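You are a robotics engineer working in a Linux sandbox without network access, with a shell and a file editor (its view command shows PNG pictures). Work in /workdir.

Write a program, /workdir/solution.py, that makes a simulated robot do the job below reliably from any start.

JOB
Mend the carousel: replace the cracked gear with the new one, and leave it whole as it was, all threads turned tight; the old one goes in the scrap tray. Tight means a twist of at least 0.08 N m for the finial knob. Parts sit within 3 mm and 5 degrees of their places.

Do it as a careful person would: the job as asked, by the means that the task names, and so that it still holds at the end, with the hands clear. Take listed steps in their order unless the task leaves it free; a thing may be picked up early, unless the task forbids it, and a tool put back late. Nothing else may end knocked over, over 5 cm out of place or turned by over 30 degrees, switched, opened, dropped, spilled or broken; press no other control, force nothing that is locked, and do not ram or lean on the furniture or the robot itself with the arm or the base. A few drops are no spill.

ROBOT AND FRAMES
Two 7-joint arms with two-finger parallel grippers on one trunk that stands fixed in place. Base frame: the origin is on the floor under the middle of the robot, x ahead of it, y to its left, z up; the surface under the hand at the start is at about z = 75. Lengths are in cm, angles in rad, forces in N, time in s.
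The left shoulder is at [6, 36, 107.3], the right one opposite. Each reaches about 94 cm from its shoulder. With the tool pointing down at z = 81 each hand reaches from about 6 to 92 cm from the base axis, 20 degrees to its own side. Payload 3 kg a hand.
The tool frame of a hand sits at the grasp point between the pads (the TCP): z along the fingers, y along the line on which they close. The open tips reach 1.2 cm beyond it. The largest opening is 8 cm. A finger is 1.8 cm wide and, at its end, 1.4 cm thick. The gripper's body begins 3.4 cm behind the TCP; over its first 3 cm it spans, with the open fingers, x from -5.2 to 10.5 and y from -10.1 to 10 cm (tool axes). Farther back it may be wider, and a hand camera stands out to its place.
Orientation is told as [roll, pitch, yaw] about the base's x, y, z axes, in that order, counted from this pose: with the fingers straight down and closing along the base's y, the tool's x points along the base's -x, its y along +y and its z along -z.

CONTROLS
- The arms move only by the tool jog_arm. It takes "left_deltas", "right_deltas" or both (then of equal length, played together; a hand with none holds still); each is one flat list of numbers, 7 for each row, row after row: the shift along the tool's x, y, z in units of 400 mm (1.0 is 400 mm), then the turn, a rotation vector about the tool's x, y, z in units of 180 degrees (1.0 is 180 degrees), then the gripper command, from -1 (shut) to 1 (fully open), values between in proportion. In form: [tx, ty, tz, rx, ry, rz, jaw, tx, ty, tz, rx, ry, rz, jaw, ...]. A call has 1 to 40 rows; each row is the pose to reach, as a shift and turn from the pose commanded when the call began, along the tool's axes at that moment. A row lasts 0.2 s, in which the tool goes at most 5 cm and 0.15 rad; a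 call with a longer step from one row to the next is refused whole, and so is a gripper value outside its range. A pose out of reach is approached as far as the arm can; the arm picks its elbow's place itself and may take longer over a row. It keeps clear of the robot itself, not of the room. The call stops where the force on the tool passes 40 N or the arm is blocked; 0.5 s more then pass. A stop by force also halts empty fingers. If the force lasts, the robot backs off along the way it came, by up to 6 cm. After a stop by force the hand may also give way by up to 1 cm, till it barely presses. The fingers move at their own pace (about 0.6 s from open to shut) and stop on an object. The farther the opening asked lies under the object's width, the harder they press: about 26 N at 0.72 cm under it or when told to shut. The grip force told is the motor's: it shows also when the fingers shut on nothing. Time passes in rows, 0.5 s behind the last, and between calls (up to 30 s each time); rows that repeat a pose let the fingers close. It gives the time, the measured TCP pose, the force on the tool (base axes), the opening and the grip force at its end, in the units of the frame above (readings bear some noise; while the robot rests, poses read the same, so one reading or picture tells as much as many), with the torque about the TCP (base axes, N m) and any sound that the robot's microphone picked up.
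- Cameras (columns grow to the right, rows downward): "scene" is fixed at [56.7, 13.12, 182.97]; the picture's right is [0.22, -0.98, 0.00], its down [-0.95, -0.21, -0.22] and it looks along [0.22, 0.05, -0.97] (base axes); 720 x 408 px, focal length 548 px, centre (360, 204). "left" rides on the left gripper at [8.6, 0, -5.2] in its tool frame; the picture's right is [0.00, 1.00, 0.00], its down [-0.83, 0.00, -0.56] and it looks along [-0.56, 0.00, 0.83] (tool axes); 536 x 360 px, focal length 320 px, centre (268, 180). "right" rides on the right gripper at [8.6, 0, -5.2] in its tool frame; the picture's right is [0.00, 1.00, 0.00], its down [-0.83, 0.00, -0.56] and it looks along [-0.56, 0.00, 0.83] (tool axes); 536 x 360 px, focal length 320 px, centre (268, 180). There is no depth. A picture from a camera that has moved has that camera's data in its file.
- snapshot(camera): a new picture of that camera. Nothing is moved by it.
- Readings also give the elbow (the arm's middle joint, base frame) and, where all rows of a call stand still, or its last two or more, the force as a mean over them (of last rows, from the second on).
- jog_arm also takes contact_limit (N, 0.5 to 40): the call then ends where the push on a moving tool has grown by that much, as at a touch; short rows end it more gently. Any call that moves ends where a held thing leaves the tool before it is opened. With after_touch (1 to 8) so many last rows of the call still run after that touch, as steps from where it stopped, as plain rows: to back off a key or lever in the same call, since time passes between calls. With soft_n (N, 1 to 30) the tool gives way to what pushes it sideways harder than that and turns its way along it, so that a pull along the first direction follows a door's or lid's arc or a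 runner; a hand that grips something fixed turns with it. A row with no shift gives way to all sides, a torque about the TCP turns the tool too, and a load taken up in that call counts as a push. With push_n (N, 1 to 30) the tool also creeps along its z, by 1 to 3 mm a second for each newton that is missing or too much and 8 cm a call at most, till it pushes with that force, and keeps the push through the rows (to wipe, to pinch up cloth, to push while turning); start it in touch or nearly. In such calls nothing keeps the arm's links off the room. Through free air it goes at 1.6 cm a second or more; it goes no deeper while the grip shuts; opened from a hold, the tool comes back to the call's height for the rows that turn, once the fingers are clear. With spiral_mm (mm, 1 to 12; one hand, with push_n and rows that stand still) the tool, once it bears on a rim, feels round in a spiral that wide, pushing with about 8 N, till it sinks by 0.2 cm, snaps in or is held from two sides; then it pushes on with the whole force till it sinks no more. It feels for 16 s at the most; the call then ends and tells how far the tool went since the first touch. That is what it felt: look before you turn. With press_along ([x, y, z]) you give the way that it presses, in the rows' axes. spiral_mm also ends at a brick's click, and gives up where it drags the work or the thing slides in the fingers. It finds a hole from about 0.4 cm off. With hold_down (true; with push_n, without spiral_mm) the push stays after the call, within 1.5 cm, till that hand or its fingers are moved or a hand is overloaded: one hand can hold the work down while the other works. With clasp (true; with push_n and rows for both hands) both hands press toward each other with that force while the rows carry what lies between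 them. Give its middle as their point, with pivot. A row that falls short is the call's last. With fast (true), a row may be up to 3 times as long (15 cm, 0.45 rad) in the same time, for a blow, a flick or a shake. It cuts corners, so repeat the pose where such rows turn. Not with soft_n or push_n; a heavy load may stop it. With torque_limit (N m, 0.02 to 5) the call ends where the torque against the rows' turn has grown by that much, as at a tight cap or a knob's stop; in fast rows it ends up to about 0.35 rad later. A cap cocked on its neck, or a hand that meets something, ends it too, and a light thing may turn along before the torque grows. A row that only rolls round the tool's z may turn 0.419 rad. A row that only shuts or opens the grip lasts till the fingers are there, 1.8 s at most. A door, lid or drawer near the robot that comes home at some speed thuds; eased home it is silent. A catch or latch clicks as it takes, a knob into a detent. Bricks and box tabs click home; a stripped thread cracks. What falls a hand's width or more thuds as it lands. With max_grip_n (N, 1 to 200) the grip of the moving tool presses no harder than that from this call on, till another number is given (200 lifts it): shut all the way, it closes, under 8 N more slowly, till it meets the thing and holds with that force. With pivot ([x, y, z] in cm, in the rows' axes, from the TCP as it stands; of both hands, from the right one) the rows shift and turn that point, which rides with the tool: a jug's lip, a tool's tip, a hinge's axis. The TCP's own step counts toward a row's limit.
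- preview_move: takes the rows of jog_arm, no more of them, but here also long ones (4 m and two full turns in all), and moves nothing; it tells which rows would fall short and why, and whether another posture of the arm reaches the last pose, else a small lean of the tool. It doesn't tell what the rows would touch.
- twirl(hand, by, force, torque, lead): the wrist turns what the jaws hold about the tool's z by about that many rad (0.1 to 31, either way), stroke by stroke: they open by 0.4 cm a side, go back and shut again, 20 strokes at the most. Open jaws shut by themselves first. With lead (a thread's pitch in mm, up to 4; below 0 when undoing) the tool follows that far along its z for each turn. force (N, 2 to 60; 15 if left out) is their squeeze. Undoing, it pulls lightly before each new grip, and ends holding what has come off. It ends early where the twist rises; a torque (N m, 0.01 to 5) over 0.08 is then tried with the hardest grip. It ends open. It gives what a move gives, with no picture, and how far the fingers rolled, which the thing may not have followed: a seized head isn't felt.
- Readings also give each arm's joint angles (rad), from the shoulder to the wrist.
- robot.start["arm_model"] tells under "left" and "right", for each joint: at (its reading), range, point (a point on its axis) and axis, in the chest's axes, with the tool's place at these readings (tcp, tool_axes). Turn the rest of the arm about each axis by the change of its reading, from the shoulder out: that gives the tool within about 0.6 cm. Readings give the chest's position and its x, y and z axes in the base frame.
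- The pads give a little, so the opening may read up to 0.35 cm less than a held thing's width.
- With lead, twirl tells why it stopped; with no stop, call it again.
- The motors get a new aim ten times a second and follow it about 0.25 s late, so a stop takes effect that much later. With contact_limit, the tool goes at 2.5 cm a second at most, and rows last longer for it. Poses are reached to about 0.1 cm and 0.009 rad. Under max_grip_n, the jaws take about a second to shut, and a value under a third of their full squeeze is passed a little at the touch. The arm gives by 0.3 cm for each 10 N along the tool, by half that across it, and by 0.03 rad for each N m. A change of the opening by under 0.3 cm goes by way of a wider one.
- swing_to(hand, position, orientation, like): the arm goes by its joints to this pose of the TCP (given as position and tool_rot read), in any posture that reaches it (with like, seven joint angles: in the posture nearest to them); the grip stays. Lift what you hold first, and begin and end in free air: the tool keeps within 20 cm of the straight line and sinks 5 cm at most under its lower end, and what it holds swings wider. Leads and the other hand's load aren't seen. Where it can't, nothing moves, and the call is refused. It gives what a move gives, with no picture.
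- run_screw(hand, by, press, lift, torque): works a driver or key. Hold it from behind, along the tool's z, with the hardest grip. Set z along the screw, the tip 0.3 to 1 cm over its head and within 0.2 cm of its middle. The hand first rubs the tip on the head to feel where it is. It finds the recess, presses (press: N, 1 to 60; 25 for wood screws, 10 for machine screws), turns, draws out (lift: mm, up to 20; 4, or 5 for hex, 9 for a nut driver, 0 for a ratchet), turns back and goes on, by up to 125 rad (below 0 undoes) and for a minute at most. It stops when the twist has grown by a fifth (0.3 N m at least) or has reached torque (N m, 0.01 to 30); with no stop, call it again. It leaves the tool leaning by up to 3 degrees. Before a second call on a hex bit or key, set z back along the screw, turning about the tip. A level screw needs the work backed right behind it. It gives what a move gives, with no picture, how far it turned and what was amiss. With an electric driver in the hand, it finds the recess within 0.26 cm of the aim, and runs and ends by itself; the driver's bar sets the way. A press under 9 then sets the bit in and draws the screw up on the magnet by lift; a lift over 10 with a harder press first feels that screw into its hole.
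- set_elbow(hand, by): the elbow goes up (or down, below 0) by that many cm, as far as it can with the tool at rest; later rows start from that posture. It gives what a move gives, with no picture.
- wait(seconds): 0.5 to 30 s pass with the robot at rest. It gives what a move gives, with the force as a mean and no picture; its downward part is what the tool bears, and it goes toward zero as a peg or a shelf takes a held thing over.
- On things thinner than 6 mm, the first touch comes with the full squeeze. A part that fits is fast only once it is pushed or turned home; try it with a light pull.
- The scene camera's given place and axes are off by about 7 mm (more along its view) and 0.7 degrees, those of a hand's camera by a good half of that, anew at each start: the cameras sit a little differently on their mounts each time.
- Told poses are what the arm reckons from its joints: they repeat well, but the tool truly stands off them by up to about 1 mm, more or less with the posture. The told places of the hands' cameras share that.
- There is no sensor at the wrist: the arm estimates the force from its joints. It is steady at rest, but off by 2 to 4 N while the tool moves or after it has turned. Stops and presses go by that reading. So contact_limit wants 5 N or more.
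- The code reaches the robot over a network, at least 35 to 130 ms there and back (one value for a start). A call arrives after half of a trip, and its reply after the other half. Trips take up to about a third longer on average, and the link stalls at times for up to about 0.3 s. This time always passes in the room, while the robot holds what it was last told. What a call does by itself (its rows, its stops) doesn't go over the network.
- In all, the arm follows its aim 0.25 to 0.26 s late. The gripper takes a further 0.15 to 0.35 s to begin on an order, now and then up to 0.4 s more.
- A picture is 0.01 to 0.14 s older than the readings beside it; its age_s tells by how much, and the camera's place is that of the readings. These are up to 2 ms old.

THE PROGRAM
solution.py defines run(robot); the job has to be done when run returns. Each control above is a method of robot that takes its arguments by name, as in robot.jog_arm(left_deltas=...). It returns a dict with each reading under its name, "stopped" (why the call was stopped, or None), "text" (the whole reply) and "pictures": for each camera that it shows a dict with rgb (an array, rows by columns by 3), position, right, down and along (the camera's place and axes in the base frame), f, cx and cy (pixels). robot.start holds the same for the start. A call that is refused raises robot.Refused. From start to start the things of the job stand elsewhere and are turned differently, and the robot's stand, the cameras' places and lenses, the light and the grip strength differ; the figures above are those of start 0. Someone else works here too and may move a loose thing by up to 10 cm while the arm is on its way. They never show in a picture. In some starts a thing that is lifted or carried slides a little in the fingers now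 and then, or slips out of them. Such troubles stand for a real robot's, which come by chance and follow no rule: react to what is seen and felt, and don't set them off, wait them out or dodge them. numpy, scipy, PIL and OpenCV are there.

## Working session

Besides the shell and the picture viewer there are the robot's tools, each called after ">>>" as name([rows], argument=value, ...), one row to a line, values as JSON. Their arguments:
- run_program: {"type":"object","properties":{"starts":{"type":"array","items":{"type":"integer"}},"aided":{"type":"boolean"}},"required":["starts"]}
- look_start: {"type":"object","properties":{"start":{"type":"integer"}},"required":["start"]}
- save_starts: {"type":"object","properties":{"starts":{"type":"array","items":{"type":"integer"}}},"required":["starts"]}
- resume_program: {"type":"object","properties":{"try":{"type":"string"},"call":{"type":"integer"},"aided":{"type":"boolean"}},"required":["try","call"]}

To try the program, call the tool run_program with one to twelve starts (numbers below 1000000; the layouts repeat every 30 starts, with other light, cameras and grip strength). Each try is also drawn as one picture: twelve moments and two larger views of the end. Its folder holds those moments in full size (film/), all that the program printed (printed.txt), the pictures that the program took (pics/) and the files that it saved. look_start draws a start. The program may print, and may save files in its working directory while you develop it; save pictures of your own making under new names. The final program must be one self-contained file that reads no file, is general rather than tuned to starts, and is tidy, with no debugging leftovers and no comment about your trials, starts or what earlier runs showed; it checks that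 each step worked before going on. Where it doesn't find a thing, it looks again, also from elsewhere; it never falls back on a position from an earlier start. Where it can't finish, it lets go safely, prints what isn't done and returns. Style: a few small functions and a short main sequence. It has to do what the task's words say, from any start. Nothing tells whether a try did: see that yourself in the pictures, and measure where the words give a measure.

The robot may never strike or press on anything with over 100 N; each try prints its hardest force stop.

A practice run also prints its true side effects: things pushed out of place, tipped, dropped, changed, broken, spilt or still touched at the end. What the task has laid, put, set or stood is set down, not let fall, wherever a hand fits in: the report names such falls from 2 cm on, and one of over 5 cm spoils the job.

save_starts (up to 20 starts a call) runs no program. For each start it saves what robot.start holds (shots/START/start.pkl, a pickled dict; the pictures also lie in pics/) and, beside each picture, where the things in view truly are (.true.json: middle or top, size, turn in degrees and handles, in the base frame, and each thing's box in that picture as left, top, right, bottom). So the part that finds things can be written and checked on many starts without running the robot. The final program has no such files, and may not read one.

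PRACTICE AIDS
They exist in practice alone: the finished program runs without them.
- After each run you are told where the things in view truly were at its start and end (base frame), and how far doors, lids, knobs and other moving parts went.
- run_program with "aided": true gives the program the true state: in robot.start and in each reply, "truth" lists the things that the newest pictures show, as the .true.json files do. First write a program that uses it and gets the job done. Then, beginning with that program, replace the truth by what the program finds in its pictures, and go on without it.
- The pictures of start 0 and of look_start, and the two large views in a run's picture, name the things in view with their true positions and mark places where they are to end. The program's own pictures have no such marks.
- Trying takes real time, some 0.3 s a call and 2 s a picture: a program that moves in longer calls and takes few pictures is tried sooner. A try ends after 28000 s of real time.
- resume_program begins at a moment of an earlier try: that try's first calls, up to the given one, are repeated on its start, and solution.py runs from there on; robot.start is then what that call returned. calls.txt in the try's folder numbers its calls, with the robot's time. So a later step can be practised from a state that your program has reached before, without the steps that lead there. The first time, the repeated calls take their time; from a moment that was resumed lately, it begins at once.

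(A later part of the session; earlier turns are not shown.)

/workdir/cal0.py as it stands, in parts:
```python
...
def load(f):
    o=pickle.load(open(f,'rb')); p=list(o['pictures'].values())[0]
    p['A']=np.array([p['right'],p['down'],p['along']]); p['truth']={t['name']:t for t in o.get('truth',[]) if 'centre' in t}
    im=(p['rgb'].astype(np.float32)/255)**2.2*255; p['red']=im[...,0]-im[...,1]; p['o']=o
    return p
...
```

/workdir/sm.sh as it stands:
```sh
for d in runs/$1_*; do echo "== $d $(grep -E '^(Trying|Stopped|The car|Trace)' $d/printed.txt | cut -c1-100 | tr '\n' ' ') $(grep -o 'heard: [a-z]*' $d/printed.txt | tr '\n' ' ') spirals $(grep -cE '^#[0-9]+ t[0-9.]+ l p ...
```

```bash
cd /workdir; cat > xs.sh <<'E'
for d in runs/$1; do echo "== $d"; grep -E '^(EXP|POSTURE|Trying|Stopped|The car|[A-Za-z.]*(Error|Trouble|Refused))' $d/printed.txt | sed -E "s/POSTURE ([a-z]{3})[a-z ]* share ([0-9.]+) \[[^]]*\] tilt ([0-9]+) way -?[0-9]+ true (\(\[[^]]*\], )?([0-9]+|None)\)?/\1 \2 \3|\5/; s/\{.*'tilt': ([0-9]+).*/t\1/; s/EXP //; s/Trying again: the/!/; s/mishap the/!/" | cut -c1-110 | uniq -c | sed -E 's/^ *1 //; s/^ *//' | tr '\n' ';' | cut -c1-${W:-900}; echo; done
E
bash xs.sh '035_*'
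```

```text
== runs/035_start0
fin 0.25 164|180;fin 0.77 179|180;fin 0.78 178|180;fin 0.22 167|180;! finial cannot be found;fin 0.22 163|180;! finial cannot be found;fin 0.23 166|180;! finial cannot be found;fin 0.22 161|180;! finial cannot be found;fin 0.23 162|180;! finial cannot be found;gave up finial;kind 1;pla 0.92 21|20;pla 1.09 0|0;fixed platform t0;gre 0.22 107|0;gre 1.07 0|0;fixed green gear t0;

== runs/035_start10
fin 0.29 164|180;2 fin 0.82 178|180;Refused: it found no way there; nothing moved;

== runs/035_start11
fin 0.27 160|180;trouble the finial cannot be found;kind 0;can 0.32 0|18;can 0.99 18|18;can 1.10 0|0;fixed canopy t0;gre 0.91 0|0;gre 1.09 0|0;fixed green gear t0;new 0.11 0|125;new 0.92 124|125;Refused: it found no way there; nothing moved;

== runs/035_start12
fin 0.27 166|180;fin 0.79 175|180;fin 0.78 179|180;fin 0.25 156|180;fin 0.80 180|180;fin 0.24 165|180;fin 0.79 177|180;fin 0.27 160|180;fin 0.76 175|180;fin 0.25 166|180;fin 0.80 180|180;fin 0.26 162|180;fin 0.80 167|180;gave up finial;kind 0;can 0.32 0|17;can 0.97 17|17;trouble the arm did not get to its place (out of reach);gre 0.92 1|0;gre 1.10 0|0;fixed green gear t0;new 0.26 100|125;new 0.93 124|125;new 1.10 0|0;fixed new gear t0;

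== runs/035_start16
fin 0.27 164|180;fin 0.81 179|180;fin 0.78 176|180;fin 0.24 159|180;fin 0.80 177|180;fin 0.24 163|180;fin 0.79 179|180;fin 0.25 162|180;fin 0.79 178|180;fin 0.25 166|180;fin 0.82 179|180;fin 0.24 157|180;fin 0.80 176|180;gave up finial;kind 1;pla 0.93 21|19;pla 1.09 0|0;fixed platform t0;gre 0.46 118|119;gre 0.92 118|119;Refused: it found no way there; nothing moved;

== runs/035_start18
fin 0.25 154|180;fin 0.83 179|180;fin 0.84 179|180;fin 0.24 162|180;fin 0.80 177|180;fin 0.24 160|180;fin 0.83 166|180;fin 0.24 166|180;fin 0.80 164|180;fin 0.23 164|180;fin 0.83 180|180;fin 0.23 168|180;fin 0.80 166|180;gave up finial;kind 0;can 0.30 27|17;can 0.99 17|17;can 1.10 0|0;fixed canopy t0;gre 0.92 0|0;trouble the arm did not get to its place (out of reach);Refused: row 1 steps farther than a row can; nothing moved;

== runs/035_start20
fin 0.25 159|180;2 fin 0.85 179|180;fin 0.25 163|180;fin 0.85 179|180;fin 0.26 165|180;fin 0.85 179|180;fin 0.25 159|180;fin 0.84 178|180;fin 0.24 163|180;fin 0.83 178|180;fin 0.24 162|180;fin 0.86 179|180;gave up finial;kind 0;can 0.98 17|17;can 1.07 0|0;fixed canopy t0;gre 0.95 1|0;gre 1.10 0|0;fixed green gear t0;trouble the new gear has moved;

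== runs/035_start21
fin 0.35 28|0;fin 0.95 0|0;fixed finial t0;kind 2;lid 1.00 20|19;lid 1.10 0|0;fixed lid t0;no flip new gear;

== runs/035_start4
fin 0.28 161|180;fin 0.79 177|180;fin 0.80 179|180;fin 0.27 158|180;fin 0.79 177|180;fin 0.25 158|180;! finial cannot be found;fin 0.25 160|180;! finial cannot be found;fin 0.26 167|180;fin 0.81 177|180;fin 0.25 159|180;fin 0.81 176|180;gave up finial;kind 0;can 0.31 0|17;can 0.97 17|17;! fingers are empty;can 0.29 0|0;can 1.10 0|0;fixed canopy t0;gre 0.94 0|0;Refused: it found no way there; nothing moved;

== runs/035_start6
fin 0.27 160|180;fin 0.83 180|180;fin 0.82 178|180;fin 0.24 160|180;fin 0.83 179|180;fin 0.25 162|180;fin 0.81 178|180;fin 0.23 165|180;fin 0.83 179|180;fin 0.24 158|180;fin 0.83 179|180;fin 0.24 166|180;fin 0.83 179|180;gave up finial;kind 1;pla 0.94 22|20;pla 1.09 0|0;fixed platform t0;gre 0.90 118|119;gre 1.10 0|0;fixed green gear t0;

== runs/035_start8
fin 0.26 4|0;fin 0.80 0|0;fixed finial t0;kind 0;can 0.29 11|17;can 0.98 16|17;can 1.09 0|0;fixed canopy t0;gre 0.94 0|0;gre 1.10 0|0;fixed green gear t0;trouble the new gear has moved;

== runs/035_start9
fin 0.19 0|0;fin 0.81 11|0;fin 0.78 11|0;fin 0.79 13|0;fin 0.81 0|0;fixed finial t0;kind 2;lid 1.00 21|20;lid 1.10 0|0;fixed lid t0;no flip new gear;
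```

```bash
cd /workdir && for s in 10 11 12 16 18 4; do echo == $s; grep -B2 -A1 -m1 -E "out of reach" runs/035_start$s/printed.txt | sed 's/F\[[^]]*\]//; s/move<//' | tr -s ' ' | cut -c1-330; grep POSTURE runs/035_start$s/printed.txt | tail -1 | cut -c1-90; done; python - <<'E'
import pickle
s=pickle.load(open('/workdir/shots/0/start.pkl','rb'))
for side in 'left','right':
    m=s['arm_model'][side]; js=m['joints'] if 'joints' in m else m
    print([j['range'] for j in js])
E
```

```text
== 10
#169 t375.8 l stand_up<recover<_fix p[69.33 48.54 97.6 ] gap 2.3 g45.2 q[-0.2 0.5 -0.3 1.7 0.9 1.3 1. ] 
#170 t377.1 l level<carry<set_down p[69.35 48.55 95.49] gap 2.3 g44.3 q[-0.2 0.5 -0.3 1.7 0.9 1.3 0.9] 
#171 t380.1 l travel<carry<set_down p[69.44 48.97 95.42] gap 2.3 g45.1 q[-0.3 1.2 -0. 0.5 0.2 2.2 0.3] ['left hand out of reach, approached as far as the arm can: row 12 (row 12: the arm is stretched; short by 0.3 cm and 0.14 rad)']
#172 t381.2 l level<travel<carry p[69.39 48.9 95.65] gap 2.3 g45.3 q[-0.3 1.2 -0. 0.5 0.2 2.2 0.3] ['left hand out of reach, approached as far as the arm can: row 2 (row 2: the arm is stretched; short by 0.5 cm and 0.087 rad)']
POSTURE finial share 0.82 [69.36 48.61 77.26] tilt 178 way -82 true ([69.4, 48.7, 76.0], 1
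== 11
#358 t700.8 l jaws<close_on<grasp<_flip p[68.14 35.53 77.1 ] gap 1.23 g26.3 q[-0.3 0.9 0.3 1.5 -0.2 1.2 -2.9] 
#359 t702.6 l level<_flip<go p[68.13 35.46 95.53] gap 1.23 g26.2 q[-0.3 0.6 0.4 1.4 -0.2 1.5 -2.9] 
#360 t706.9 l _flip<go<_run p[ 69.71 -14.11 98.1 ] gap 1.23 g25.7 q[ 0.9 1.3 -0. 0.5 -1.3 1.6 -1.3] ['left hand out of reach, approached as far as the arm can: row 17 (row 17: the arm is stretched; short by 2.2 cm and 0.087 rad)']
#361 t708.0 l level<_flip<go p[ 69.67 -14.07 97.84] gap 1.23 g25.0 q[ 0.9 1.4 -0.1 0.4 -1.3 1.6 -1.3] ['left hand out of reach, approached as far as the arm can: row 2 (row 2: the arm is stretched; short by 0.5 cm and 0.07 rad)']
POSTURE new gear share 0.92 [ 61.46 -21.81  76.62] tilt 124 way -134 true ([60.9, -22.3, 7
== 12
#427 t987.7 l jaws<_lost<_onto<<lambda> p[79. 1.01 84.35] gap 3.83 g0.0 q[ 0.5 1. 0.1 1.3 -1.1 0.6 -1.5] 
#428 t989.3 l level<_lost<_onto p[79.02 1.05 98.98] gap 3.83 g0.1 q[ 0.4 0.7 0.1 1.4 -1. 0.8 -1.7] 
#429 t991.6 l _lost<_onto<<lambda> p[78.99 1.04 98.97] gap 3.83 g0.1 q[ 0.4 1.2 0.4 0.5 -0.4 1.5 -2.3] ['left hand out of reach, approached as far as the arm can: row 7 (row 7: the arm is stretched; short by 0.1 cm and 0.087 rad)']
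#430 t993.8 l travel<view_from<circle p[76.63 2.1 93.56] gap 7.96 g0.1 q[ 0.2 1. 0.5 0.9 -0.4 1.3 -3. ] 
POSTURE new gear share 1.10 [70.78 56.77 75.03] tilt 0 way 0 true ([70.7, 56.9, 75.9], 0)
== 16
#566 t1343.6 l stand_up<recover<_fix p[78.87 59.72 97.5 ] gap 3.8 g39.1 q[-0.4 1. -0.2 0.9 0.9 1.5 1.2] 
#567 t1345.0 l level<carry<set_down p[78.84 59.7 95.51] gap 3.8 g39.0 q[-0.4 1. -0.2 1. 0.9 1.5 1.2] 
#568 t1346.5 l travel<carry<set_down p[78.01 58.53 95.46] gap 3.8 g39.3 q[-0.4 1.3 -0.2 0.4 0.8 1.8 1.1] ['left hand out of reach, approached as far as the arm can: row 4 (row 4: the arm is stretched; short by 0.6 cm and 0.105 rad)']
#569 t1347.5 l level<travel<carry p[78.01 58.49 95.51] gap 3.8 g38.7 q[-0.4 1.2 -0.2 0.5 0.8 1.8 1.1] ['left hand out of reach, approached as far as the arm can: row 2 (row 2: the arm is stretched; short by 0.4 cm and 0.122 rad)']
POSTURE green gear share 0.92 [78.8  60.   77.08] tilt 118 way -80 true ([79.1, 58.8, 76.3
== 18
#420 t975.3 l jaws<_lost<_onto<<lambda> p[77.37 -4.55 84.34] gap 3.82 g0.0 q[ 0.5 1. 0.1 1.2 -1.1 0.7 -1.5] 
#421 t976.9 l level<_lost<_onto p[77.36 -4.53 98.99] gap 3.82 g0.0 q[ 0.4 0.8 0.2 1.3 -1. 0.8 -1.7] 
#422 t978.9 l _lost<_onto<<lambda> p[77.25 -4.43 98.98] gap 3.82 g0.0 q[ 0.4 1.2 0.4 0.4 -0.5 1.4 -2.2] ['left hand out of reach, approached as far as the arm can: row 7 (row 7: the arm is stretched; short by 0.1 cm and 0.157 rad)']
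#423 t981.5 l travel<view_from<circle p[74.12 -2.71 93.48] gap 8.0 g0.1 q[ 0.2 1. 0.6 0.9 -0.5 1.3 -3. ] 
POSTURE green gear share 0.92 [79.86 25.79 75.93] tilt 0 way -3 true ([79.9, 25.7, 77.2], 
== 4
#629 t1289.6 l stand_up<recover<_fix p[74.98 42.07 97.47] gap 1.71 g28.0 q[-0.1 0.7 -0.2 1.3 0.8 1.5 1. ] 
#630 t1290.9 l level<carry<set_down p[74.93 42.05 95.43] gap 1.71 g28.3 q[-0.1 0.7 -0.2 1.3 0.8 1.4 0.9] 
#631 t1293.5 l travel<carry<set_down p[73.2 37.98 95.47] gap 1.71 g27.7 q[-0.1 1.2 -0. 0.5 0.4 2.1 0.6] ['left hand out of reach, approached as far as the arm can: row 8 (row 8: the arm is stretched; short by 0.3 cm and 0.07 rad)']
#632 t1294.5 l level<travel<carry p[73.04 37.94 95.45] gap 1.71 g28.3 q[-0.1 1.2 -0. 0.4 0.4 2.1 0.6] ['left hand out of reach, approached as far as the arm can: row 2 (row 2: the arm is stretched; short by 0.5 cm and 0.122 rad)']
POSTURE green gear share 0.94 [74.96 42.06 75.85] tilt 0 way 86 true ([75.0, 42.1, 77.2], Traceback (most recent call last):
  File "<stdin>", line 5, in <module>
TypeError: string indices must be integers, not 'str'
```

```bash
cd /workdir && wc -l core.py && sed -n 1,340p core.py
```

```text
988 core.py
"""Mend the carousel: take it apart, swap the cracked gear for the new one and rebuild it.

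Lengths are in cm and angles in rad. A hand's attitude is a lean (of the fingers, out of the
vertical) and a heading (the way they lean; the hand's camera is on that side).
"""
from contextlib import suppress
from dataclasses import dataclass, replace

import cv2
import numpy as np
from scipy import ndimage
from scipy.spatial.transform import Rotation

UP = np.array([0.0, 0.0, 1.0])
TABLE = 75.0
AXLE_TOP, PIN_TOP, TRAY_FLOOR = 14.3, 2.7, 0.4  # above the table
PIN_OFFSET = 2.7  # from the axle
FINGERTIP = 1.49  # how far a leaning finger reaches below the TCP
LOOK_Z, CARRY_Z, SURVEY_Z = 93.5, 95.5, 108.0  # heights of the TCP
STATIONS = [(72, 38), (72, 2), (60, 2), (60, 38)]  # views that cover the table between them
FLAT, STEEP = np.radians(42), np.radians(30)  # leans that keep the gripper's body off the axle
BACKWARD = np.radians(-25)  # the least lean that keeps the camera off the table
PITCH = 0.1
STROKE = 5.2  # wrist roll for one turn of the finial
TRIES = 16
CELL = 0.5
GRID = np.stack(np.meshgrid(np.arange(45, 110, CELL), np.arange(-45, 80, CELL), indexing="ij"), -1)

# Weights of R, G and B under which a thing stands out.
RED, YELLOW, GREEN, BLUE = (1, -1, 0), (0.5, 0.5, -1), (0, 1, -1), (-1, 0, 1)
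BEIGE, LIGHT = (0, 1, -0.7), (0.5, 0.5, 0)

# Least and most brightness, redness and yellowness against the table, and the share of the thing in that colour.
COLOURS = {
    "base": ((-9, -9, -9), (9, 0.2, -0.25), 0.9),
    "cracked gear": ((0, 0.08, 0.25), (9, 0.6, 0.75), 0.65),
    "new gear": ((0.3, -0.3, -0.3), (9, 0.3, 0.25), 0.65),
    "green gear": ((-9, -9, 0.5), (9, -0.08, 9), 0.85),
    "lid": ((-0.3, -0.05, 0.6), (9, 0.7, 9), 0.95),
    "platform": ((0.3, -0.3, -0.3), (9, 0.35, 0.3), 0.8),
    "canopy": ((-9, 1.5, -9), (9, 9, 0.6), 0.45),
    "finial": ((-9, 0.25, 0.5), (9, 0.9, 9), 0.8),
    "tray": ((-9, 0.75, 0.55), (9, 9, 9), 0.7),
}


class Trouble(Exception):
    """The job cannot go on."""


class Mishap(Trouble):
    """A part was missed, lost or not seated; the step can be tried again."""


# ---------------------------------------------------------------- geometry

def ahead(heading):
    return np.array([np.cos(heading), np.sin(heading), 0.0 * heading]).T


def apart(a, b):
    """Distance as seen from above."""
    return np.linalg.norm(np.asarray(a)[..., :2] - np.asarray(b)[..., :2], axis=-1)


def wrap(angle, period=2 * np.pi):
    return (angle + period / 2) % period - period / 2


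def tool_frame(lean, heading):
    return Rotation.from_euler("xyz", [np.pi, -lean, heading])


def rotation(pose):
    """The turn of a pose (position, yaw, tilt)."""
    return Rotation.from_rotvec([*pose[4:6], 0]) * Rotation.from_rotvec(pose[3] * UP)


def ring(radius, height, wall=0.0, hole=False, angles=None):
    """Outline samples (point, tangent, height of the wall below) with the part to their left."""
    if angles is None:
        angles = np.linspace(0, 2 * np.pi, 32 if hole else 96, endpoint=False)
    tangents = ahead(angles + (-1 if hole else 1) * np.pi / 2)
    return np.c_[radius * ahead(angles) + height * UP, tangents, np.full(len(angles), wall)]


def stripes():
    """Outline samples of the canopy's six red stripes."""
    samples = []
    for start in np.arange(6) * np.pi / 3:
        for angle, way in ((start, 1), (start + np.pi / 6, -1)):
            slope = ahead(angle) - 0.357 * UP
            samples += [[*(3.263 * UP + r * slope), *(way * slope), 0] for r in np.linspace(2, 5.8, 8)]
        samples += list(ring(6.2, 1.05, 1.05, angles=start + np.linspace(0.07, 0.45, 7)))
    return np.array(samples)


def lying_finial():
    """Outline samples of the finial on its side, with its top towards x."""
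    foot = [[0, y, z, 0, -1, 0, 2 * z] for y, z, _ in 1.17 * ahead(np.linspace(0.5, 2.64, 24))]
    walls = [[x, -1.17 * way, 0, way, 0, 0, 0] for way in (1, -1) for x in np.linspace(0.1, 1.2, 20)]
    return np.vstack([foot, walls, ring(1.05, 0, angles=np.linspace(-1.1, 1.1, 32)) + 1.05 * np.eye(7)[0]])


def block(x, half_width, back):
    """Points that fill a box in the tool frame."""
    spans = x, (-half_width, half_width), (-back[1], -back[0])
    axes = [np.linspace(low, high, int((high - low) / 0.7) + 2) for low, high in spans]
    return np.stack(np.meshgrid(*axes), -1).reshape(-1, 3)


GRIPPER = np.vstack([
    block((-0.9, 0.9), 2.8, (-1.2, 1.0)), block((-0.9, 0.9), 4.0, (1.0, 3.4)),  # fingers
    block((-2.1, 2.1), 10.1, (3.4, 6.0)), block((-3.1, 3.1), 10.1, (6.0, 11.0)),  # body
    block((-5.2, -3.0), 1.7, (5.0, 9.0)), block((-4.4, 4.4), 4.4, (12.0, 22.0)),  # plug, wrist
    block((3.0, 8.5), 0.5, (8.0, 10.2)), block((7.6, 11.5), 1.3, (5.6, 9.1)),  # camera
])


@dataclass(eq=False)
class Part:
    name: str
    shade: tuple
    outline: np.ndarray
    solids: list  # upright cylinders (radius, height) that enclose it, the widest first
    seat: float = 0.0  # height of its underside above the table in the whole carousel
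    hold: float = 0.0  # height of the grasp above its underside
    width: float = 0.0  # opening of the jaws on it
    lean: float = FLAT
    entry: float = AXLE_TOP  # height of its underside when its hole meets what it goes over
    position: np.ndarray = None  # middle of its underside
    yaw: float = 0.0  # direction of the canopy's stripes or the base's pin
    tilt: tuple = (0.0, 0.0)  # as a level rotation vector
    turned: float = 0.0  # by how much the hands have turned it
    heading: float = None  # of the hand that set it down
    fallen: bool = False  # it is not known to stand on the table or on its seat
    axis: np.ndarray = None  # of a fallen part, from its underside to its top

    @property
    def radius(self):
        return self.solids[0][0]

    def grasp_point(self, position, attitude):
        lean, heading = attitude
        return position + self.hold * UP - 0.25 * lean * ahead(heading)


# ---------------------------------------------------------------- vision

class View:
    """A picture of a hand's camera in linear light, with the fingers blanked out."""

    def __init__(self, picture, hand):
        self.origin = np.asarray(picture["position"])
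        self.axes = np.array([picture["right"], picture["down"], picture["along"]])
        self.focal, self.centre = picture["f"], np.array([picture["cx"], picture["cy"]]) - 0.5
        self.mount = hand.mount
        self.light = (picture["rgb"].astype(np.float32) / 255) ** 2.2
        for side in (-1, 1):
            finger = [[x, side * (hand.gap / 2 + y), z] for x in (-1, 1)
                      for y, z in ((0, 1.3), (1.6, 1.3), (2.8, -2.5), (0, -2.5))]
            self.cover(self.light, hand.position + hand.frame.apply(finger), np.nan)
        self.brightness = self.light.max(2)

    def cover(self, image, corners, value):
        """Paint over a convex body."""
        cv2.fillConvexPoly(image, cv2.convexHull(np.int32(self.project(corners))), [value] * 3)

    def from_above(self, image, height):
        """An image's values at the cells of GRID at a height; NaN out of sight."""
        return sample(image, self.project(np.dstack([GRID, np.full(GRID.shape[:2], height)])))

    def project(self, points, change=0.0):
        """Pixels of points. The mount is the camera's shift and turn from its told place."""
        mount = self.mount + change
        local = (points - self.origin) @ self.axes.T + mount[:3]
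        local = local + np.cross(mount[3:], local)
        return self.centre + self.focal * local[..., :2] / local[..., 2:].clip(0.5)

    def trace(self, outline, pose):
        """Pixels and outward normals of an outline. A wall that faces the camera shows its foot."""
        turn = rotation(pose)
        points, tangents, axis = turn.apply(outline[:, :3]) + pose[:3], turn.apply(outline[:, 3:6]), turn.apply(UP)
        facing = (np.cross(tangents, axis) * (self.origin - points)).sum(1) > 0
        points -= np.outer(facing * outline[:, 6], axis)
        pixels = self.project(points, pose[6:])
        along = self.project(points + 0.01 * tangents, pose[6:]) - pixels
        return pixels, along[:, ::-1] * [-1, 1] / np.linalg.norm(along, axis=1, keepdims=True)


def sample(image, pixels):
    return ndimage.map_coordinates(image, [pixels[..., 1], pixels[..., 0]], order=1, cval=np.nan)


def find_edges(view, part, pose, spread, reach):
    """For each visible outline sample: how it moves with each unknown, and how far off an edge is."""
    pixels, normals = view.trace(part.outline, pose)
    moved = [view.trace(part.outline, pose + 1e-5 * step)[0] if step.any() else pixels for step in np.diag(spread)]
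    slopes = list(((moved - pixels) * normals).sum(2) * 1e5)
    reach = min(reach, int(np.ptp(pixels[:, 0]) / 4.5) + 1)
    steps = np.arange(-reach - 2, reach + 2.1, 0.25)
    profiles = sample(view.light @ np.float32(part.shade), pixels[:, None] + steps[:, None] * normals[:, None])
    fall = -ndimage.gaussian_filter(profiles, (1, 4), order=(0, 1), truncate=2)[:, 8:-8]
    visible, fall = np.isfinite(fall[:, 4 * reach]), np.nan_to_num(fall)
    offsets = steps[8 + fall.argmax(1)]
    found = (fall.max(1) > 0.005 * sample(view.brightness, pixels)) & (abs(offsets) < reach)
    return np.transpose(slopes + [np.where(found, offsets, 1e3)])[visible]


def fit(part, views, shift=(1, 1, 0), tilt=0.0, mount=(0, 0)):
    """Fit a part's outline to the views. The arguments tell how far each unknown may be off.

    Returns its pose (position, yaw, two tilts), the change of the camera's mount and the share
    of the visible outline that lies on edges.
    """
    start = np.r_[part.position, part.yaw, part.tilt, np.zeros(6)]
    spread = np.r_[shift, 0.2, tilt, tilt, np.repeat(mount, 3)]
    unknown = np.zeros(12)
    for reach in (14, 9, 6, 4, 3):
        edges = np.vstack([find_edges(view, part, start + spread * unknown, spread, reach) for view in views])
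        slopes, offsets, step = edges[:, :-1], edges[:, -1], np.zeros(12)
        for _ in range(5):
            weighted = slopes.T / (1 + ((offsets - slopes @ step) * 3 / reach) ** 2) ** 2
            step = np.linalg.solve(weighted @ slopes + np.eye(12), weighted @ offsets - unknown)
        unknown += step
    pose = start + spread * unknown
    return pose[:6], pose[6:], (abs(offsets - slopes @ step) < 2.5).sum() / max(len(offsets), 30)


def posture(part, views):
    """How a fallen part lies near its position: the share of its outline on edges, its position and its axis."""
    floor, height = part.position[2], part.solids[-1][1]
    ways = [(part.outline, UP, 0.1), (part.outline, UP, 0.4)]  # outline from above, the part's axis in it, tilt
    if part.radius < 3:
        radius, _, wall = part.outline[0, :3]
        ways += [(np.vstack([ring(radius, 0, wall), ring(0.27, 0, hole=True)]), -UP, tilt) for tilt in (0.1, 1.0)]
    if part.name == "finial":
        ways[-1] = lying_finial(), ahead(0), 0.0
    pose, _, share = fit(part, views)
    found = [(share + 0.1, pose[:3], UP)]
    highest, random = max(height + 0.5, 0.75 * part.radius), np.random.default_rng(0)
    for outline, axis, tilt in ways:
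        for sixths in range(24):
            pose = np.r_[part.position, part.yaw + sixths * np.pi / 3, tilt * ahead(sixths * np.pi / 12)[:2]]
            pose[:2] += random.normal(0, 0.2 * part.radius - 0.15, 2) - 0.4 * height * rotation(pose).apply(axis)[:2]
            pose[2] += random.uniform(1 - abs(max(axis[2], 0)), highest - 0.5)
            trial = replace(part, outline=outline, position=pose[:3], yaw=pose[3], tilt=pose[4:])
            pose, _, share = fit(trial, views, (1, 1, 1), tilt=0.3)
            if -0.4 < pose[2] - floor < highest:
                found.append((share, pose[:3], rotation(pose).apply(axis)))
    return max(found, key=lambda result: result[0])


def spot(part, view, others=()):
    """How well each cell of GRID matches a part's colour and size, from 0 to 1."""
    red, green, blue = np.log(view.light / np.nanmedian(view.light, (0, 1)) + 0.05).transpose(2, 0, 1)
    tone, (low, high, cover) = np.dstack([green, red - green, green - blue]), COLOURS[part.name]
    alike = np.float32(np.all((tone > low) & (tone < high), 2))
    for other in others:
        for radius, height in other.solids:
            rim = other.position + ring(radius + 0.3, 0)[:, :3]
            view.cover(alike, np.vstack([rim, rim + height * UP]), 0)
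    alike = view.from_above(ndimage.uniform_filter(alike, 3), part.position[2] + part.outline[0, 2])
    distance = np.hypot(*np.mgrid[-20:21, -20:21]) * CELL - part.radius
    disc, around = distance < 0, abs(distance - 0.8) < 0.5
    return cv2.filter2D(np.nan_to_num(alike), -1, disc / disc.sum() - around / around.sum()) / cover


def stripe_yaw(canopy, view):
    angles = np.linspace(0, 2 * np.pi, 180, endpoint=False)
    red = sample(view.light @ np.float32(RED), view.project(canopy.position + 1.7 * UP + 4.5 * ahead(angles)))
    return np.angle(np.nansum(red * np.exp(6j * angles))) / 6 - np.pi / 12


def pin_yaw(base, view):
    """Direction from the axle to the bright top of the small gear's pin."""
    angles = np.linspace(0, 2 * np.pi, 360, endpoint=False)
    light = sample(view.light[..., 0], view.project(base.position + PIN_TOP * UP + PIN_OFFSET * ahead(angles)))
    return np.angle(np.nansum((2 * light - np.nanmax(light) - np.nanmedian(light)).clip(0) * np.exp(1j * angles)))


def table_map(view, height):
    """For each cell of GRID: 1 in the view's largest smooth, bright area, 0 outside, NaN if unseen."""
    tone = ndimage.gaussian_filter(np.log(view.light + 0.01), (1.5, 1.5, 0))
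    slope = np.hypot(*np.gradient(tone, axis=(0, 1))).max(2)
    smooth = slope < 0.02 + 2.5 * np.nanmedian(slope)
    bright = tone[..., 1] > np.percentile(tone[..., 1][smooth], 70) - 0.7
    areas, _ = ndimage.label(ndimage.binary_erosion(smooth & bright, border_value=1))
    table = np.where(np.isnan(slope), np.nan, areas == np.bincount(areas[areas > 0]).argmax())
    return view.from_above(table, height).round()


# ---------------------------------------------------------------- moving a hand

class Hand:
    """One arm. position and frame are as measured; aim is the pose it is taken to be told."""

    def __init__(self, robot, side):
        self.robot, self.side = robot, side
        self.sign = 1 if side == "left" else -1
        self.shoulder = np.array([6, 36 * self.sign, 107.3])
        self.mount = np.zeros(6)
        self.opening = 8.0
        self.read(robot.start)

    def read(self, reply):
        """Take over a reply's readings; returns why the call ended early, if it did."""
        self.position = np.array(reply[f"{self.side}_position"], float)
        self.frame = Rotation.from_euler("xyz", reply[f"{self.side}_tool_rot"]) * tool_frame(0, np.pi)
        self.gap = reply[f"{self.side}_finger_gap"]
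        self.aim = self.position, self.frame
        if self.opening == 0 and self.gap < 0.8:
            self.opening = 2.5
            raise Mishap("the fingers are empty")
        return reply["stopped"] or ("out of reach" if "out of reach" in reply["text"] else "")

    @property
    def attitude(self):
        """Lean and heading, the latter counted within the wrist's range."""
        x, y, z = self.aim[1].apply([1, 0, 0])
        middle = self.outward(self.position) + 2.36 * self.sign
        return np.arcsin(z), middle + wrap(np.arctan2(y, x) - middle)

    def outward(self, position):
        return np.arctan2(position[1] - self.shoulder[1], position[0] - self.shoulder[0])

    def slack(self, position, attitude):
        """By how much the arm could stretch farther at a pose."""
        fingers = tool_frame(*attitude).apply(UP)
        arm = position - 20.7 * fingers - self.shoulder
        return 71.9 - np.hypot(arm @ fingers, np.linalg.norm(np.cross(arm, fingers)) - 8.8)

    def body(self, position, attitude):
        """Balls (centres, radii) round the gripper, and round the wrist however the elbow stands."""
        frame = tool_frame(*attitude)
        root = position - 20.7 * frame.apply(UP)
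        inward = (self.shoulder - root) / np.linalg.norm(self.shoulder - root)
        x, y, _ = frame.inv().apply(inward)
        wrists = root + 8.8 * frame.apply(ahead(np.arctan2(y, x) + self.sign * np.linspace(0, 1, 5)))
        centres = np.vstack([position + frame.apply(GRIPPER), wrists, wrists + 8 * inward])
```

```bash
cd /workdir && sed -n 340,680p core.py
```

```text
        centres = np.vstack([position + frame.apply(GRIPPER), wrists, wrists + 8 * inward])
        return centres, np.r_[np.zeros(len(GRIPPER)), np.full(10, 6.5)]

    def jog(self, rows, **options):
        """Play rows of (shift, turn) in the tool's axes."""
        rows = np.c_[np.array(rows) / np.repeat([40, np.pi], 3), np.full(len(rows), self.opening / 4 - 1)]
        return self.read(self.robot.jog_arm(**{f"{self.side}_deltas": rows.ravel().tolist()}, **options))

    def move(self, position, attitude=None, step=4.0, **options):
        """Go in a straight line; returns why it ended early, if it did."""
        if attitude is not None:
            self.wanted = attitude
        start, end = np.r_[self.aim[0], self.attitude], np.r_[position, self.wanted]
        count = int(max(np.linalg.norm((end - start)[:3]) / step, np.linalg.norm((end - start)[3:]) / 0.13)) + 2
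        for leg in np.array_split(np.linspace(start, end, count), count // 23 + 1):
            origin, back = self.aim[0], self.aim[1].inv()
            stopped = self.jog([np.r_[back.apply(pose[:3] - origin), (back * tool_frame(*pose[3:])).as_rotvec()]
                                for pose in leg], **options)
            if stopped:
                return stopped
            frames = Rotation.concatenate([tool_frame(*leg[-1, 3:]), self.frame])
            self.aim = 0.7 * leg[-1, :3] + 0.3 * self.position, frames.mean([0.7, 0.3])
        return ""

    def settle(self, position):
        """Creep up to a position, and close in on it as far as the arm can."""
        for _ in range(4):
            self.move(position, step=0.2)
            if apart(self.position, position) < 0.035:
                break

    def level(self, height, **options):
        return self.move(np.r_[self.aim[0][:2], height], **options)

    def press(self, position, step=0.1):
        """Sink to a position until something is touched."""
        stopped = self.move(position, step=step, contact_limit=5)
        if stopped:
            self.aim = np.r_[position[:2], self.position[2]], tool_frame(*self.wanted)
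        return stopped

    def touch(self, position):
        """Sink onto something that should stop the hand at a position; returns how much higher it does."""
        if self.position[2] > position[2] + 2:
            self.press(position + UP, step=0.45)
        for _ in range(3):
            if not self.press(position - 0.5 * UP) or self.position[2] < position[2] + 0.15:
                break
        return self.position[2] - position[2]

    def unfold(self):
        """Swing to a pose high over the table, in the posture that leaves the joints most room."""
        self.wanted = FLAT, 0.0
        self.read(self.robot.swing_to(hand=self.side, position=[70, 34 * self.sign, SURVEY_Z],
                                      orientation=[0, FLAT, np.pi], like=[0, 0.3, 0, 2.0, 0, 0.2, -np.pi]))

    def rise(self):
        if self.position[2] < LOOK_Z - 0.5:
            self.level(LOOK_Z, step=2.5)

    def travel(self, position, attitude, step=4.0):
        """Go to a pose above everything on the table."""
        self.rise()
        stopped = self.move(position, attitude, step)
        if stopped == "out of reach":
            self.level(SURVEY_Z)
            self.unfold()
            stopped = self.move(position, attitude, step)
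        if stopped:
            raise Trouble(f"the arm did not get to its place ({stopped})")

    def rest(self):
        self.travel([52, 44 * self.sign, 116], self.attitude)

    def jaws(self, opening, force=200):
        self.opening, aim = opening, self.aim
        self.jog([np.zeros(6)] * 2, max_grip_n=force)
        self.aim = aim

    def roll(self, angle, advance=0.0):
        """Turn the upright hand clockwise while it sinks by advance."""
        shares = np.linspace(0, 1, int(max(abs(angle) / 0.4, abs(advance) / 0.1)) + 2)[1:]
        position, frame = self.aim
        if self.jog(np.outer(shares, [0, 0, advance, 0, 0, angle])):
            raise Trouble("the wrist was stopped while turning")
        self.aim = position - advance * UP, frame * Rotation.from_rotvec([0, 0, angle])
        self.wanted = 0.0, self.attitude[1]

    def face(self, turn):
        """Roll the upright hand to a heading, counted from the arm's own."""
        self.roll(self.attitude[1] - self.outward(self.position) - turn)

    def twirl(self, angle, **options):
        """Turn a knob on its thread, stroke by stroke; returns why that ended early, if it did."""
        stopped = self.read(self.robot.twirl(hand=self.side, by=angle, lead=10 * PITCH * np.sign(angle), **options))
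        self.opening = 0.0 if "still held" in stopped else self.gap
        self.wanted = 0.0, self.attitude[1]
        return stopped

    def view(self):
        aim = self.aim
        self.read(self.robot.wait(seconds=0.5))
        self.aim = aim
        return View(self.robot.snapshot(camera=self.side)["pictures"][self.side], self)

    def attitudes(self, place, lean):
        """Attitudes for work at a place. Unless the arm is stretched out, the wrist must stay bent."""
        least = 30 if lean and self.slack(place, (lean, self.outward(place))) > 12 else -22.5
        turns = sorted(np.radians(np.arange(least, 121 if lean else 211, 7.5)), key=lambda turn: abs(turn - 0.8))
        return [(lean, self.outward(place) + self.sign * turn) for turn in turns]

    def view_from(self, position, attitude):
        """A view from a pose, or from as near to it as the arm reaches."""
        self.rise()
        self.opening = 8.0
        self.travel(position - max(0, 2 - self.slack(position, attitude)) * ahead(self.outward(position)), attitude)
        return self.view()

    def look(self, place, height=LOOK_Z):
        """A view from straight above a place."""
        poses = [(np.r_[place[:2], height] - 4 * ahead(heading), (lean, heading))
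                 for lean, heading in self.attitudes(np.r_[place[:2], height], FLAT)]
        return self.view_from(*max(poses, key=lambda pose: min(self.slack(*pose), 3)))


# ---------------------------------------------------------------- the job

class Bench:
    """The things on the table, and the steps that handle them."""

    def __init__(self, robot):
        self.left, self.right = Hand(robot, "left"), Hand(robot, "right")
        self.hand = self.left
        self.table = TABLE
        self.on_table = np.ones(GRID.shape[:2], bool)
        self.to_edge = self.to_clutter = np.ones(GRID.shape[:2])
        self.load = None  # the part in the hand
        self.offset = None  # the middle of its underside, in the tool frame
        self.taken = None  # the attitude it was taken in
        self.home = None  # the carousel's position as found
        self.stripes = np.nan  # the canopy's last yaw on the carousel, unless it has been off since
        self.base = Part("base", BLUE, ring(5.8, 3.4, 3.4), [(5.8, 3.4), (0.3, AXLE_TOP)])
        self.new_gear = Part("new gear", LIGHT, np.vstack([ring(1.57, 0.6), ring(0.22, 1.8, hole=True)]),
                             [(1.7, 0.7), (0.8, 1.8)], 1.0, 2.05, 1.23, STEEP, PIN_TOP)
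        self.old_gear = replace(self.new_gear, name="cracked gear", shade=BEIGE)
        self.drive = Part("green gear", GREEN, np.vstack([ring(1.96, 0.6), ring(0.32, 2.55, hole=True)]),
                          [(2.0, 0.7), (0.9, 2.6)], 2.15, 2.65, 1.7)
        self.lid = Part("lid", YELLOW, ring(5.8, 1.0, 0.2), [(5.8, 1.0), (1.4, 2.0)], 2.6, 2.47, 2.72, FLAT, 3.9)
        self.platform = Part("platform", LIGHT, ring(6.0, 0.4, 0.4), [(6.0, 2.4), (1.2, 6.1)], 4.7, 4.4, 2.35)
        self.canopy = Part("canopy", RED, stripes(), [(6.2, 2.0), (3.6, 2.9), (1.2, 4.2)], 9.4, 4.3, 2.3, FLAT, 12.8)
        self.finial = Part("finial", YELLOW, ring(1.17, 1.3, 1.3), [(1.2, 2.1)], 13.7, 1.35, 2.33, 0.0)
        self.tray = Part("tray", RED, ring(7.5, 3.0), [(7.5, 3.0)])
        self.stack = [self.base, self.old_gear, self.drive, self.lid, self.platform, self.canopy, self.finial]
        self.things = self.stack + [self.new_gear, self.tray]
        for part in self.things:
            part.position = (TABLE + part.seat * (part in self.stack)) * UP

    @property
    def top(self):
        """The part by which the carousel is seen from above."""
        return [part for part in self.stack if part.radius > 5][-1]

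    def seat(self, part):
        """Where a part belongs in the carousel."""
        return self.base.position + part.seat * UP + (part.lean == STEEP) * PIN_OFFSET * ahead(self.base.yaw)

    # ---- finding things

    def shift(self, part, position):
        """Note a part's new position; what stands on the same axle has moved with it."""
        step = np.r_[position[:2] - part.position[:2], 0]
        for other in self.stack if part in self.stack and part.lean != STEEP else [part]:
            other.position = other.position + step

    def likeness(self, part, view, known):
        """How much each cell of the table looks like a part, leaving out the other known things."""
        others = [other for other in known if apart(other.position, view.origin) < 40
                  and apart(other.position, part.position) > max(other.radius, part.radius)]
        return spot(part, view, others) * self.on_table

    def sightings(self, part, view, near, known):
        """Places in a view that look like a part, the nearest first."""
        score = self.likeness(part, view, known) - 1e-3 * apart(GRID, near)
        places = GRID[(score > 0.45) & (score == ndimage.maximum_filter(score, 13))]
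        return places[np.argsort(apart(places, near))]

    def circle(self, part):
        """Slanting views of a part from four sides, as far as there is room."""
        hand, above = self.hand, np.r_[part.position[:2], LOOK_Z]
        attitudes = [(0, hand.outward(above) + hand.sign * turn) for turn in np.radians([0, 270, 180, 90])]
        return [hand.view_from(above, attitude) for attitude in attitudes
                if self.clearance(hand, above, attitude, part) > 0] or [hand.view()]

    def examine(self, part):
        """Find out how a fallen part lies; tells whether it is there."""
        views, seat = self.circle(part), self.seat(part)
        floor = seat[2] if apart(part.position, seat) < 1 else self.table
        trial = replace(part, position=np.r_[part.position[:2], floor])
        share, position, axis = posture(replace(trial, yaw=stripe_yaw(trial, views[0])), views)
        if share < 0.7:
            return False
        seated = apart(position, seat) < 0.6 and axis[2] > 0.9
        part.position, part.axis, part.fallen = position, axis, not seated and position[2] != floor
        if seated:
            part.position = seat if part is self.finial else position
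            self.stack.append(part)
        return True

    def measure(self, part, view):
        """Refine a part's position by its outline in a close view; tells whether it is there."""
        if part is self.canopy:
            part.yaw = stripe_yaw(part, view)
        pose, _, share = fit(part, [view])
        if share < 0.45:
            return False
        self.shift(part, pose)
        if part is self.canopy is self.top:
            self.base.turned += np.nan_to_num(wrap(pose[3] - self.stripes, np.pi / 3))
            self.stripes = pose[3]
        return True

    def centre(self, view):
        """Take the open carousel's position from the bright top of its axle, and its turn from the pin."""
        axle = Part("axle", LIGHT, ring(0.215, AXLE_TOP), [], position=self.base.position)
        self.shift(self.base, fit(axle, [view], (0.2, 0.2, 0))[0])
        if self.top is self.base:
            self.base.yaw = pin_yaw(self.base, view)

    def confirm(self, part, place, known):
        """Look straight down on a place; tells whether the part is there."""
        last, view = part.position, self.hand.look(place)
        for found in self.sightings(part, view, place, known)[:1]:
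            self.shift(part, found)
            if apart(found, place) > 3:
                break
            if self.examine(part) if part.fallen else part is self.tray or self.measure(part, view):
                if part is self.top and self.finial not in self.stack:
                    self.centre(view)
                return True
        self.shift(part, last)
        return False

    def locate(self, part):
        """Look for a part where it was, then all over the table; for a fallen one also on other things."""
        if self.confirm(part, part.position, self.things):
            return
        for known in [self.things, []] if part.fallen else [self.things]:
            for station in [part.position] + [s for s in STATIONS if self.hand is self.left or s[1] < 20]:
                places = self.sightings(part, self.hand.look(station, SURVEY_Z), part.position, known)
                if any(self.confirm(part, place, known) for place in places[:3]):
                    return
        raise Mishap(f"the {part.name} cannot be found")

    def calibrate(self):
        """Fit the camera's mount and the table's height to views of the canopy from all sides."""
        hand, canopy = self.hand, self.canopy
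        views = [hand.look(canopy.position, height) for height in (104, LOOK_Z)] + self.circle(canopy)
        pose, change, _ = fit(canopy, views, (1, 1, 1), mount=(0.3, 0.005))
        hand.mount += change
        self.table = pose[2] - canopy.seat
        self.shift(canopy, pose)
        for part in self.things:
            part.position = part.position + (self.table - TABLE) * UP
        self.home = self.base.position

    def map_table(self, views):
        """Note for each cell how far it is from the edge of the bare table, and from tall things."""
        cells = np.fmax.reduce([table_map(view, self.table) for view in views])
        strange = (cells != 1) & (apart(GRID, self.base.position) > 9) & (apart(GRID, self.tray.position) > 10.5)
        self.on_table = ~ndimage.binary_opening(strange, np.ones((13, 13)), border_value=1)
        clutter = ~self.on_table & (cells == 0) & (cells == 1).any(1, keepdims=True)
        self.to_clutter = CELL * ndimage.distance_transform_edt(~ndimage.binary_opening(clutter, iterations=3))
        self.to_edge = CELL * ndimage.distance_transform_edt(cells == 1)

    def survey(self):
        self.right.rest()
        self.left.unfold()
        views = [self.hand.look(station, SURVEY_Z) for station in STATIONS]
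        for part in self.canopy, self.tray, self.new_gear:
            score = sum(self.likeness(part, view, self.things).clip(0) ** 2 for view in views)
            self.shift(part, GRID.reshape(-1, 2)[score.argmax()])
            self.locate(part)
            if part is self.canopy:
                self.calibrate()
            elif part is self.tray:
                self.map_table(views)

    # ---- planning

    def clearance(self, hand, position, attitude, part):
        """How far the gripper at a pose stays from everything but the part."""
        points, sizes = hand.body(position, attitude)
        feet = points[sizes == 0, :2] - np.outer(points[sizes == 0, 2] - self.table, [0.4, 0])  # the leaflet leans back
        gaps = [ndimage.map_coordinates(self.to_clutter, (feet - GRID[0, 0]).T / CELL, order=1, cval=9).min()]
        for other in self.things:
            for radius, height in other.solids:
                if other is not part and apart(position, other.position) > radius + 1:
                    beside, above = apart(points, other.position) - radius, points[:, 2] - other.position[2] - height
                    to_balls = np.hypot(beside.clip(0), above.clip(0)) - sizes
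                    gaps.append(np.where(sizes, to_balls, np.maximum(beside, 3 * above)).min())
        return min(gaps)

    def attitude(self, hand, lean, part, position, margins=(1.5, 0.8, 0.2)):
        """The best attitude in which a hand can hold the part at a position, or None."""
        options = hand.attitudes(position, lean)
        if apart(position, self.seat(part)) < 1:
            if part.lean == STEEP:  # the axle must pass between finger and camera
                headings = wrap(self.base.yaw + np.pi) + np.radians([-45, 45])
                options = [(lean, heading) for heading in sorted(headings, key=lambda h: abs(h - 0.85))]
            elif part is self.load and part.lean == FLAT:  # turn it back as it was
                options.sort(key=lambda option: abs(option[1] - self.taken[1] + part.turned))
                margins = margins[1:]
        elif part is not self.load and part.lean == FLAT and part.heading is not None:
            options.sort(key=lambda option: abs(option[1] - part.heading))
            margins = margins[1:]
        for margin in margins:
            for attitude in options:
                point = part.grasp_point(position, attitude)
                if hand.slack(point, attitude) > margin and self.clearance(hand, point, attitude, part) > margin:
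                    return attitude
        return None

    def free_place(self, part, holds):
        """A bare place where the part can be reached in each of the holds (hand, lean)."""
        handy = (50, 50) if part is self.finial else (70, self.base.position[1] + 12)
        if any(hand is self.right for hand, _ in holds):
            handy = 72, 0
        for edge, margin in (7.5, 1.5), (6.6, 0.6), (max(part.radius, 4), 0.6):
            room = self.to_edge > edge
            for other in self.things:
                if other is not part:
                    spacing = margin * (2.7 if other in (self.base, self.new_gear) else 1.4)
                    room &= apart(GRID, other.position) > part.radius + other.radius + spacing
            places = np.c_[GRID[room], np.full(room.sum(), self.table)]
            for place in places[np.argsort((places[:, :2] - handy) ** 2 @ [3, 1])][::3]:
                if all(self.attitude(*hold, part, place, [margin]) for hold in holds):
                    return place
        raise Trouble(f"there is no room for the {part.name}")

    def holds_for(self, part, target):
        """The hold in which a part can be taken where it lies, and the one that brings it to the target."""
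```

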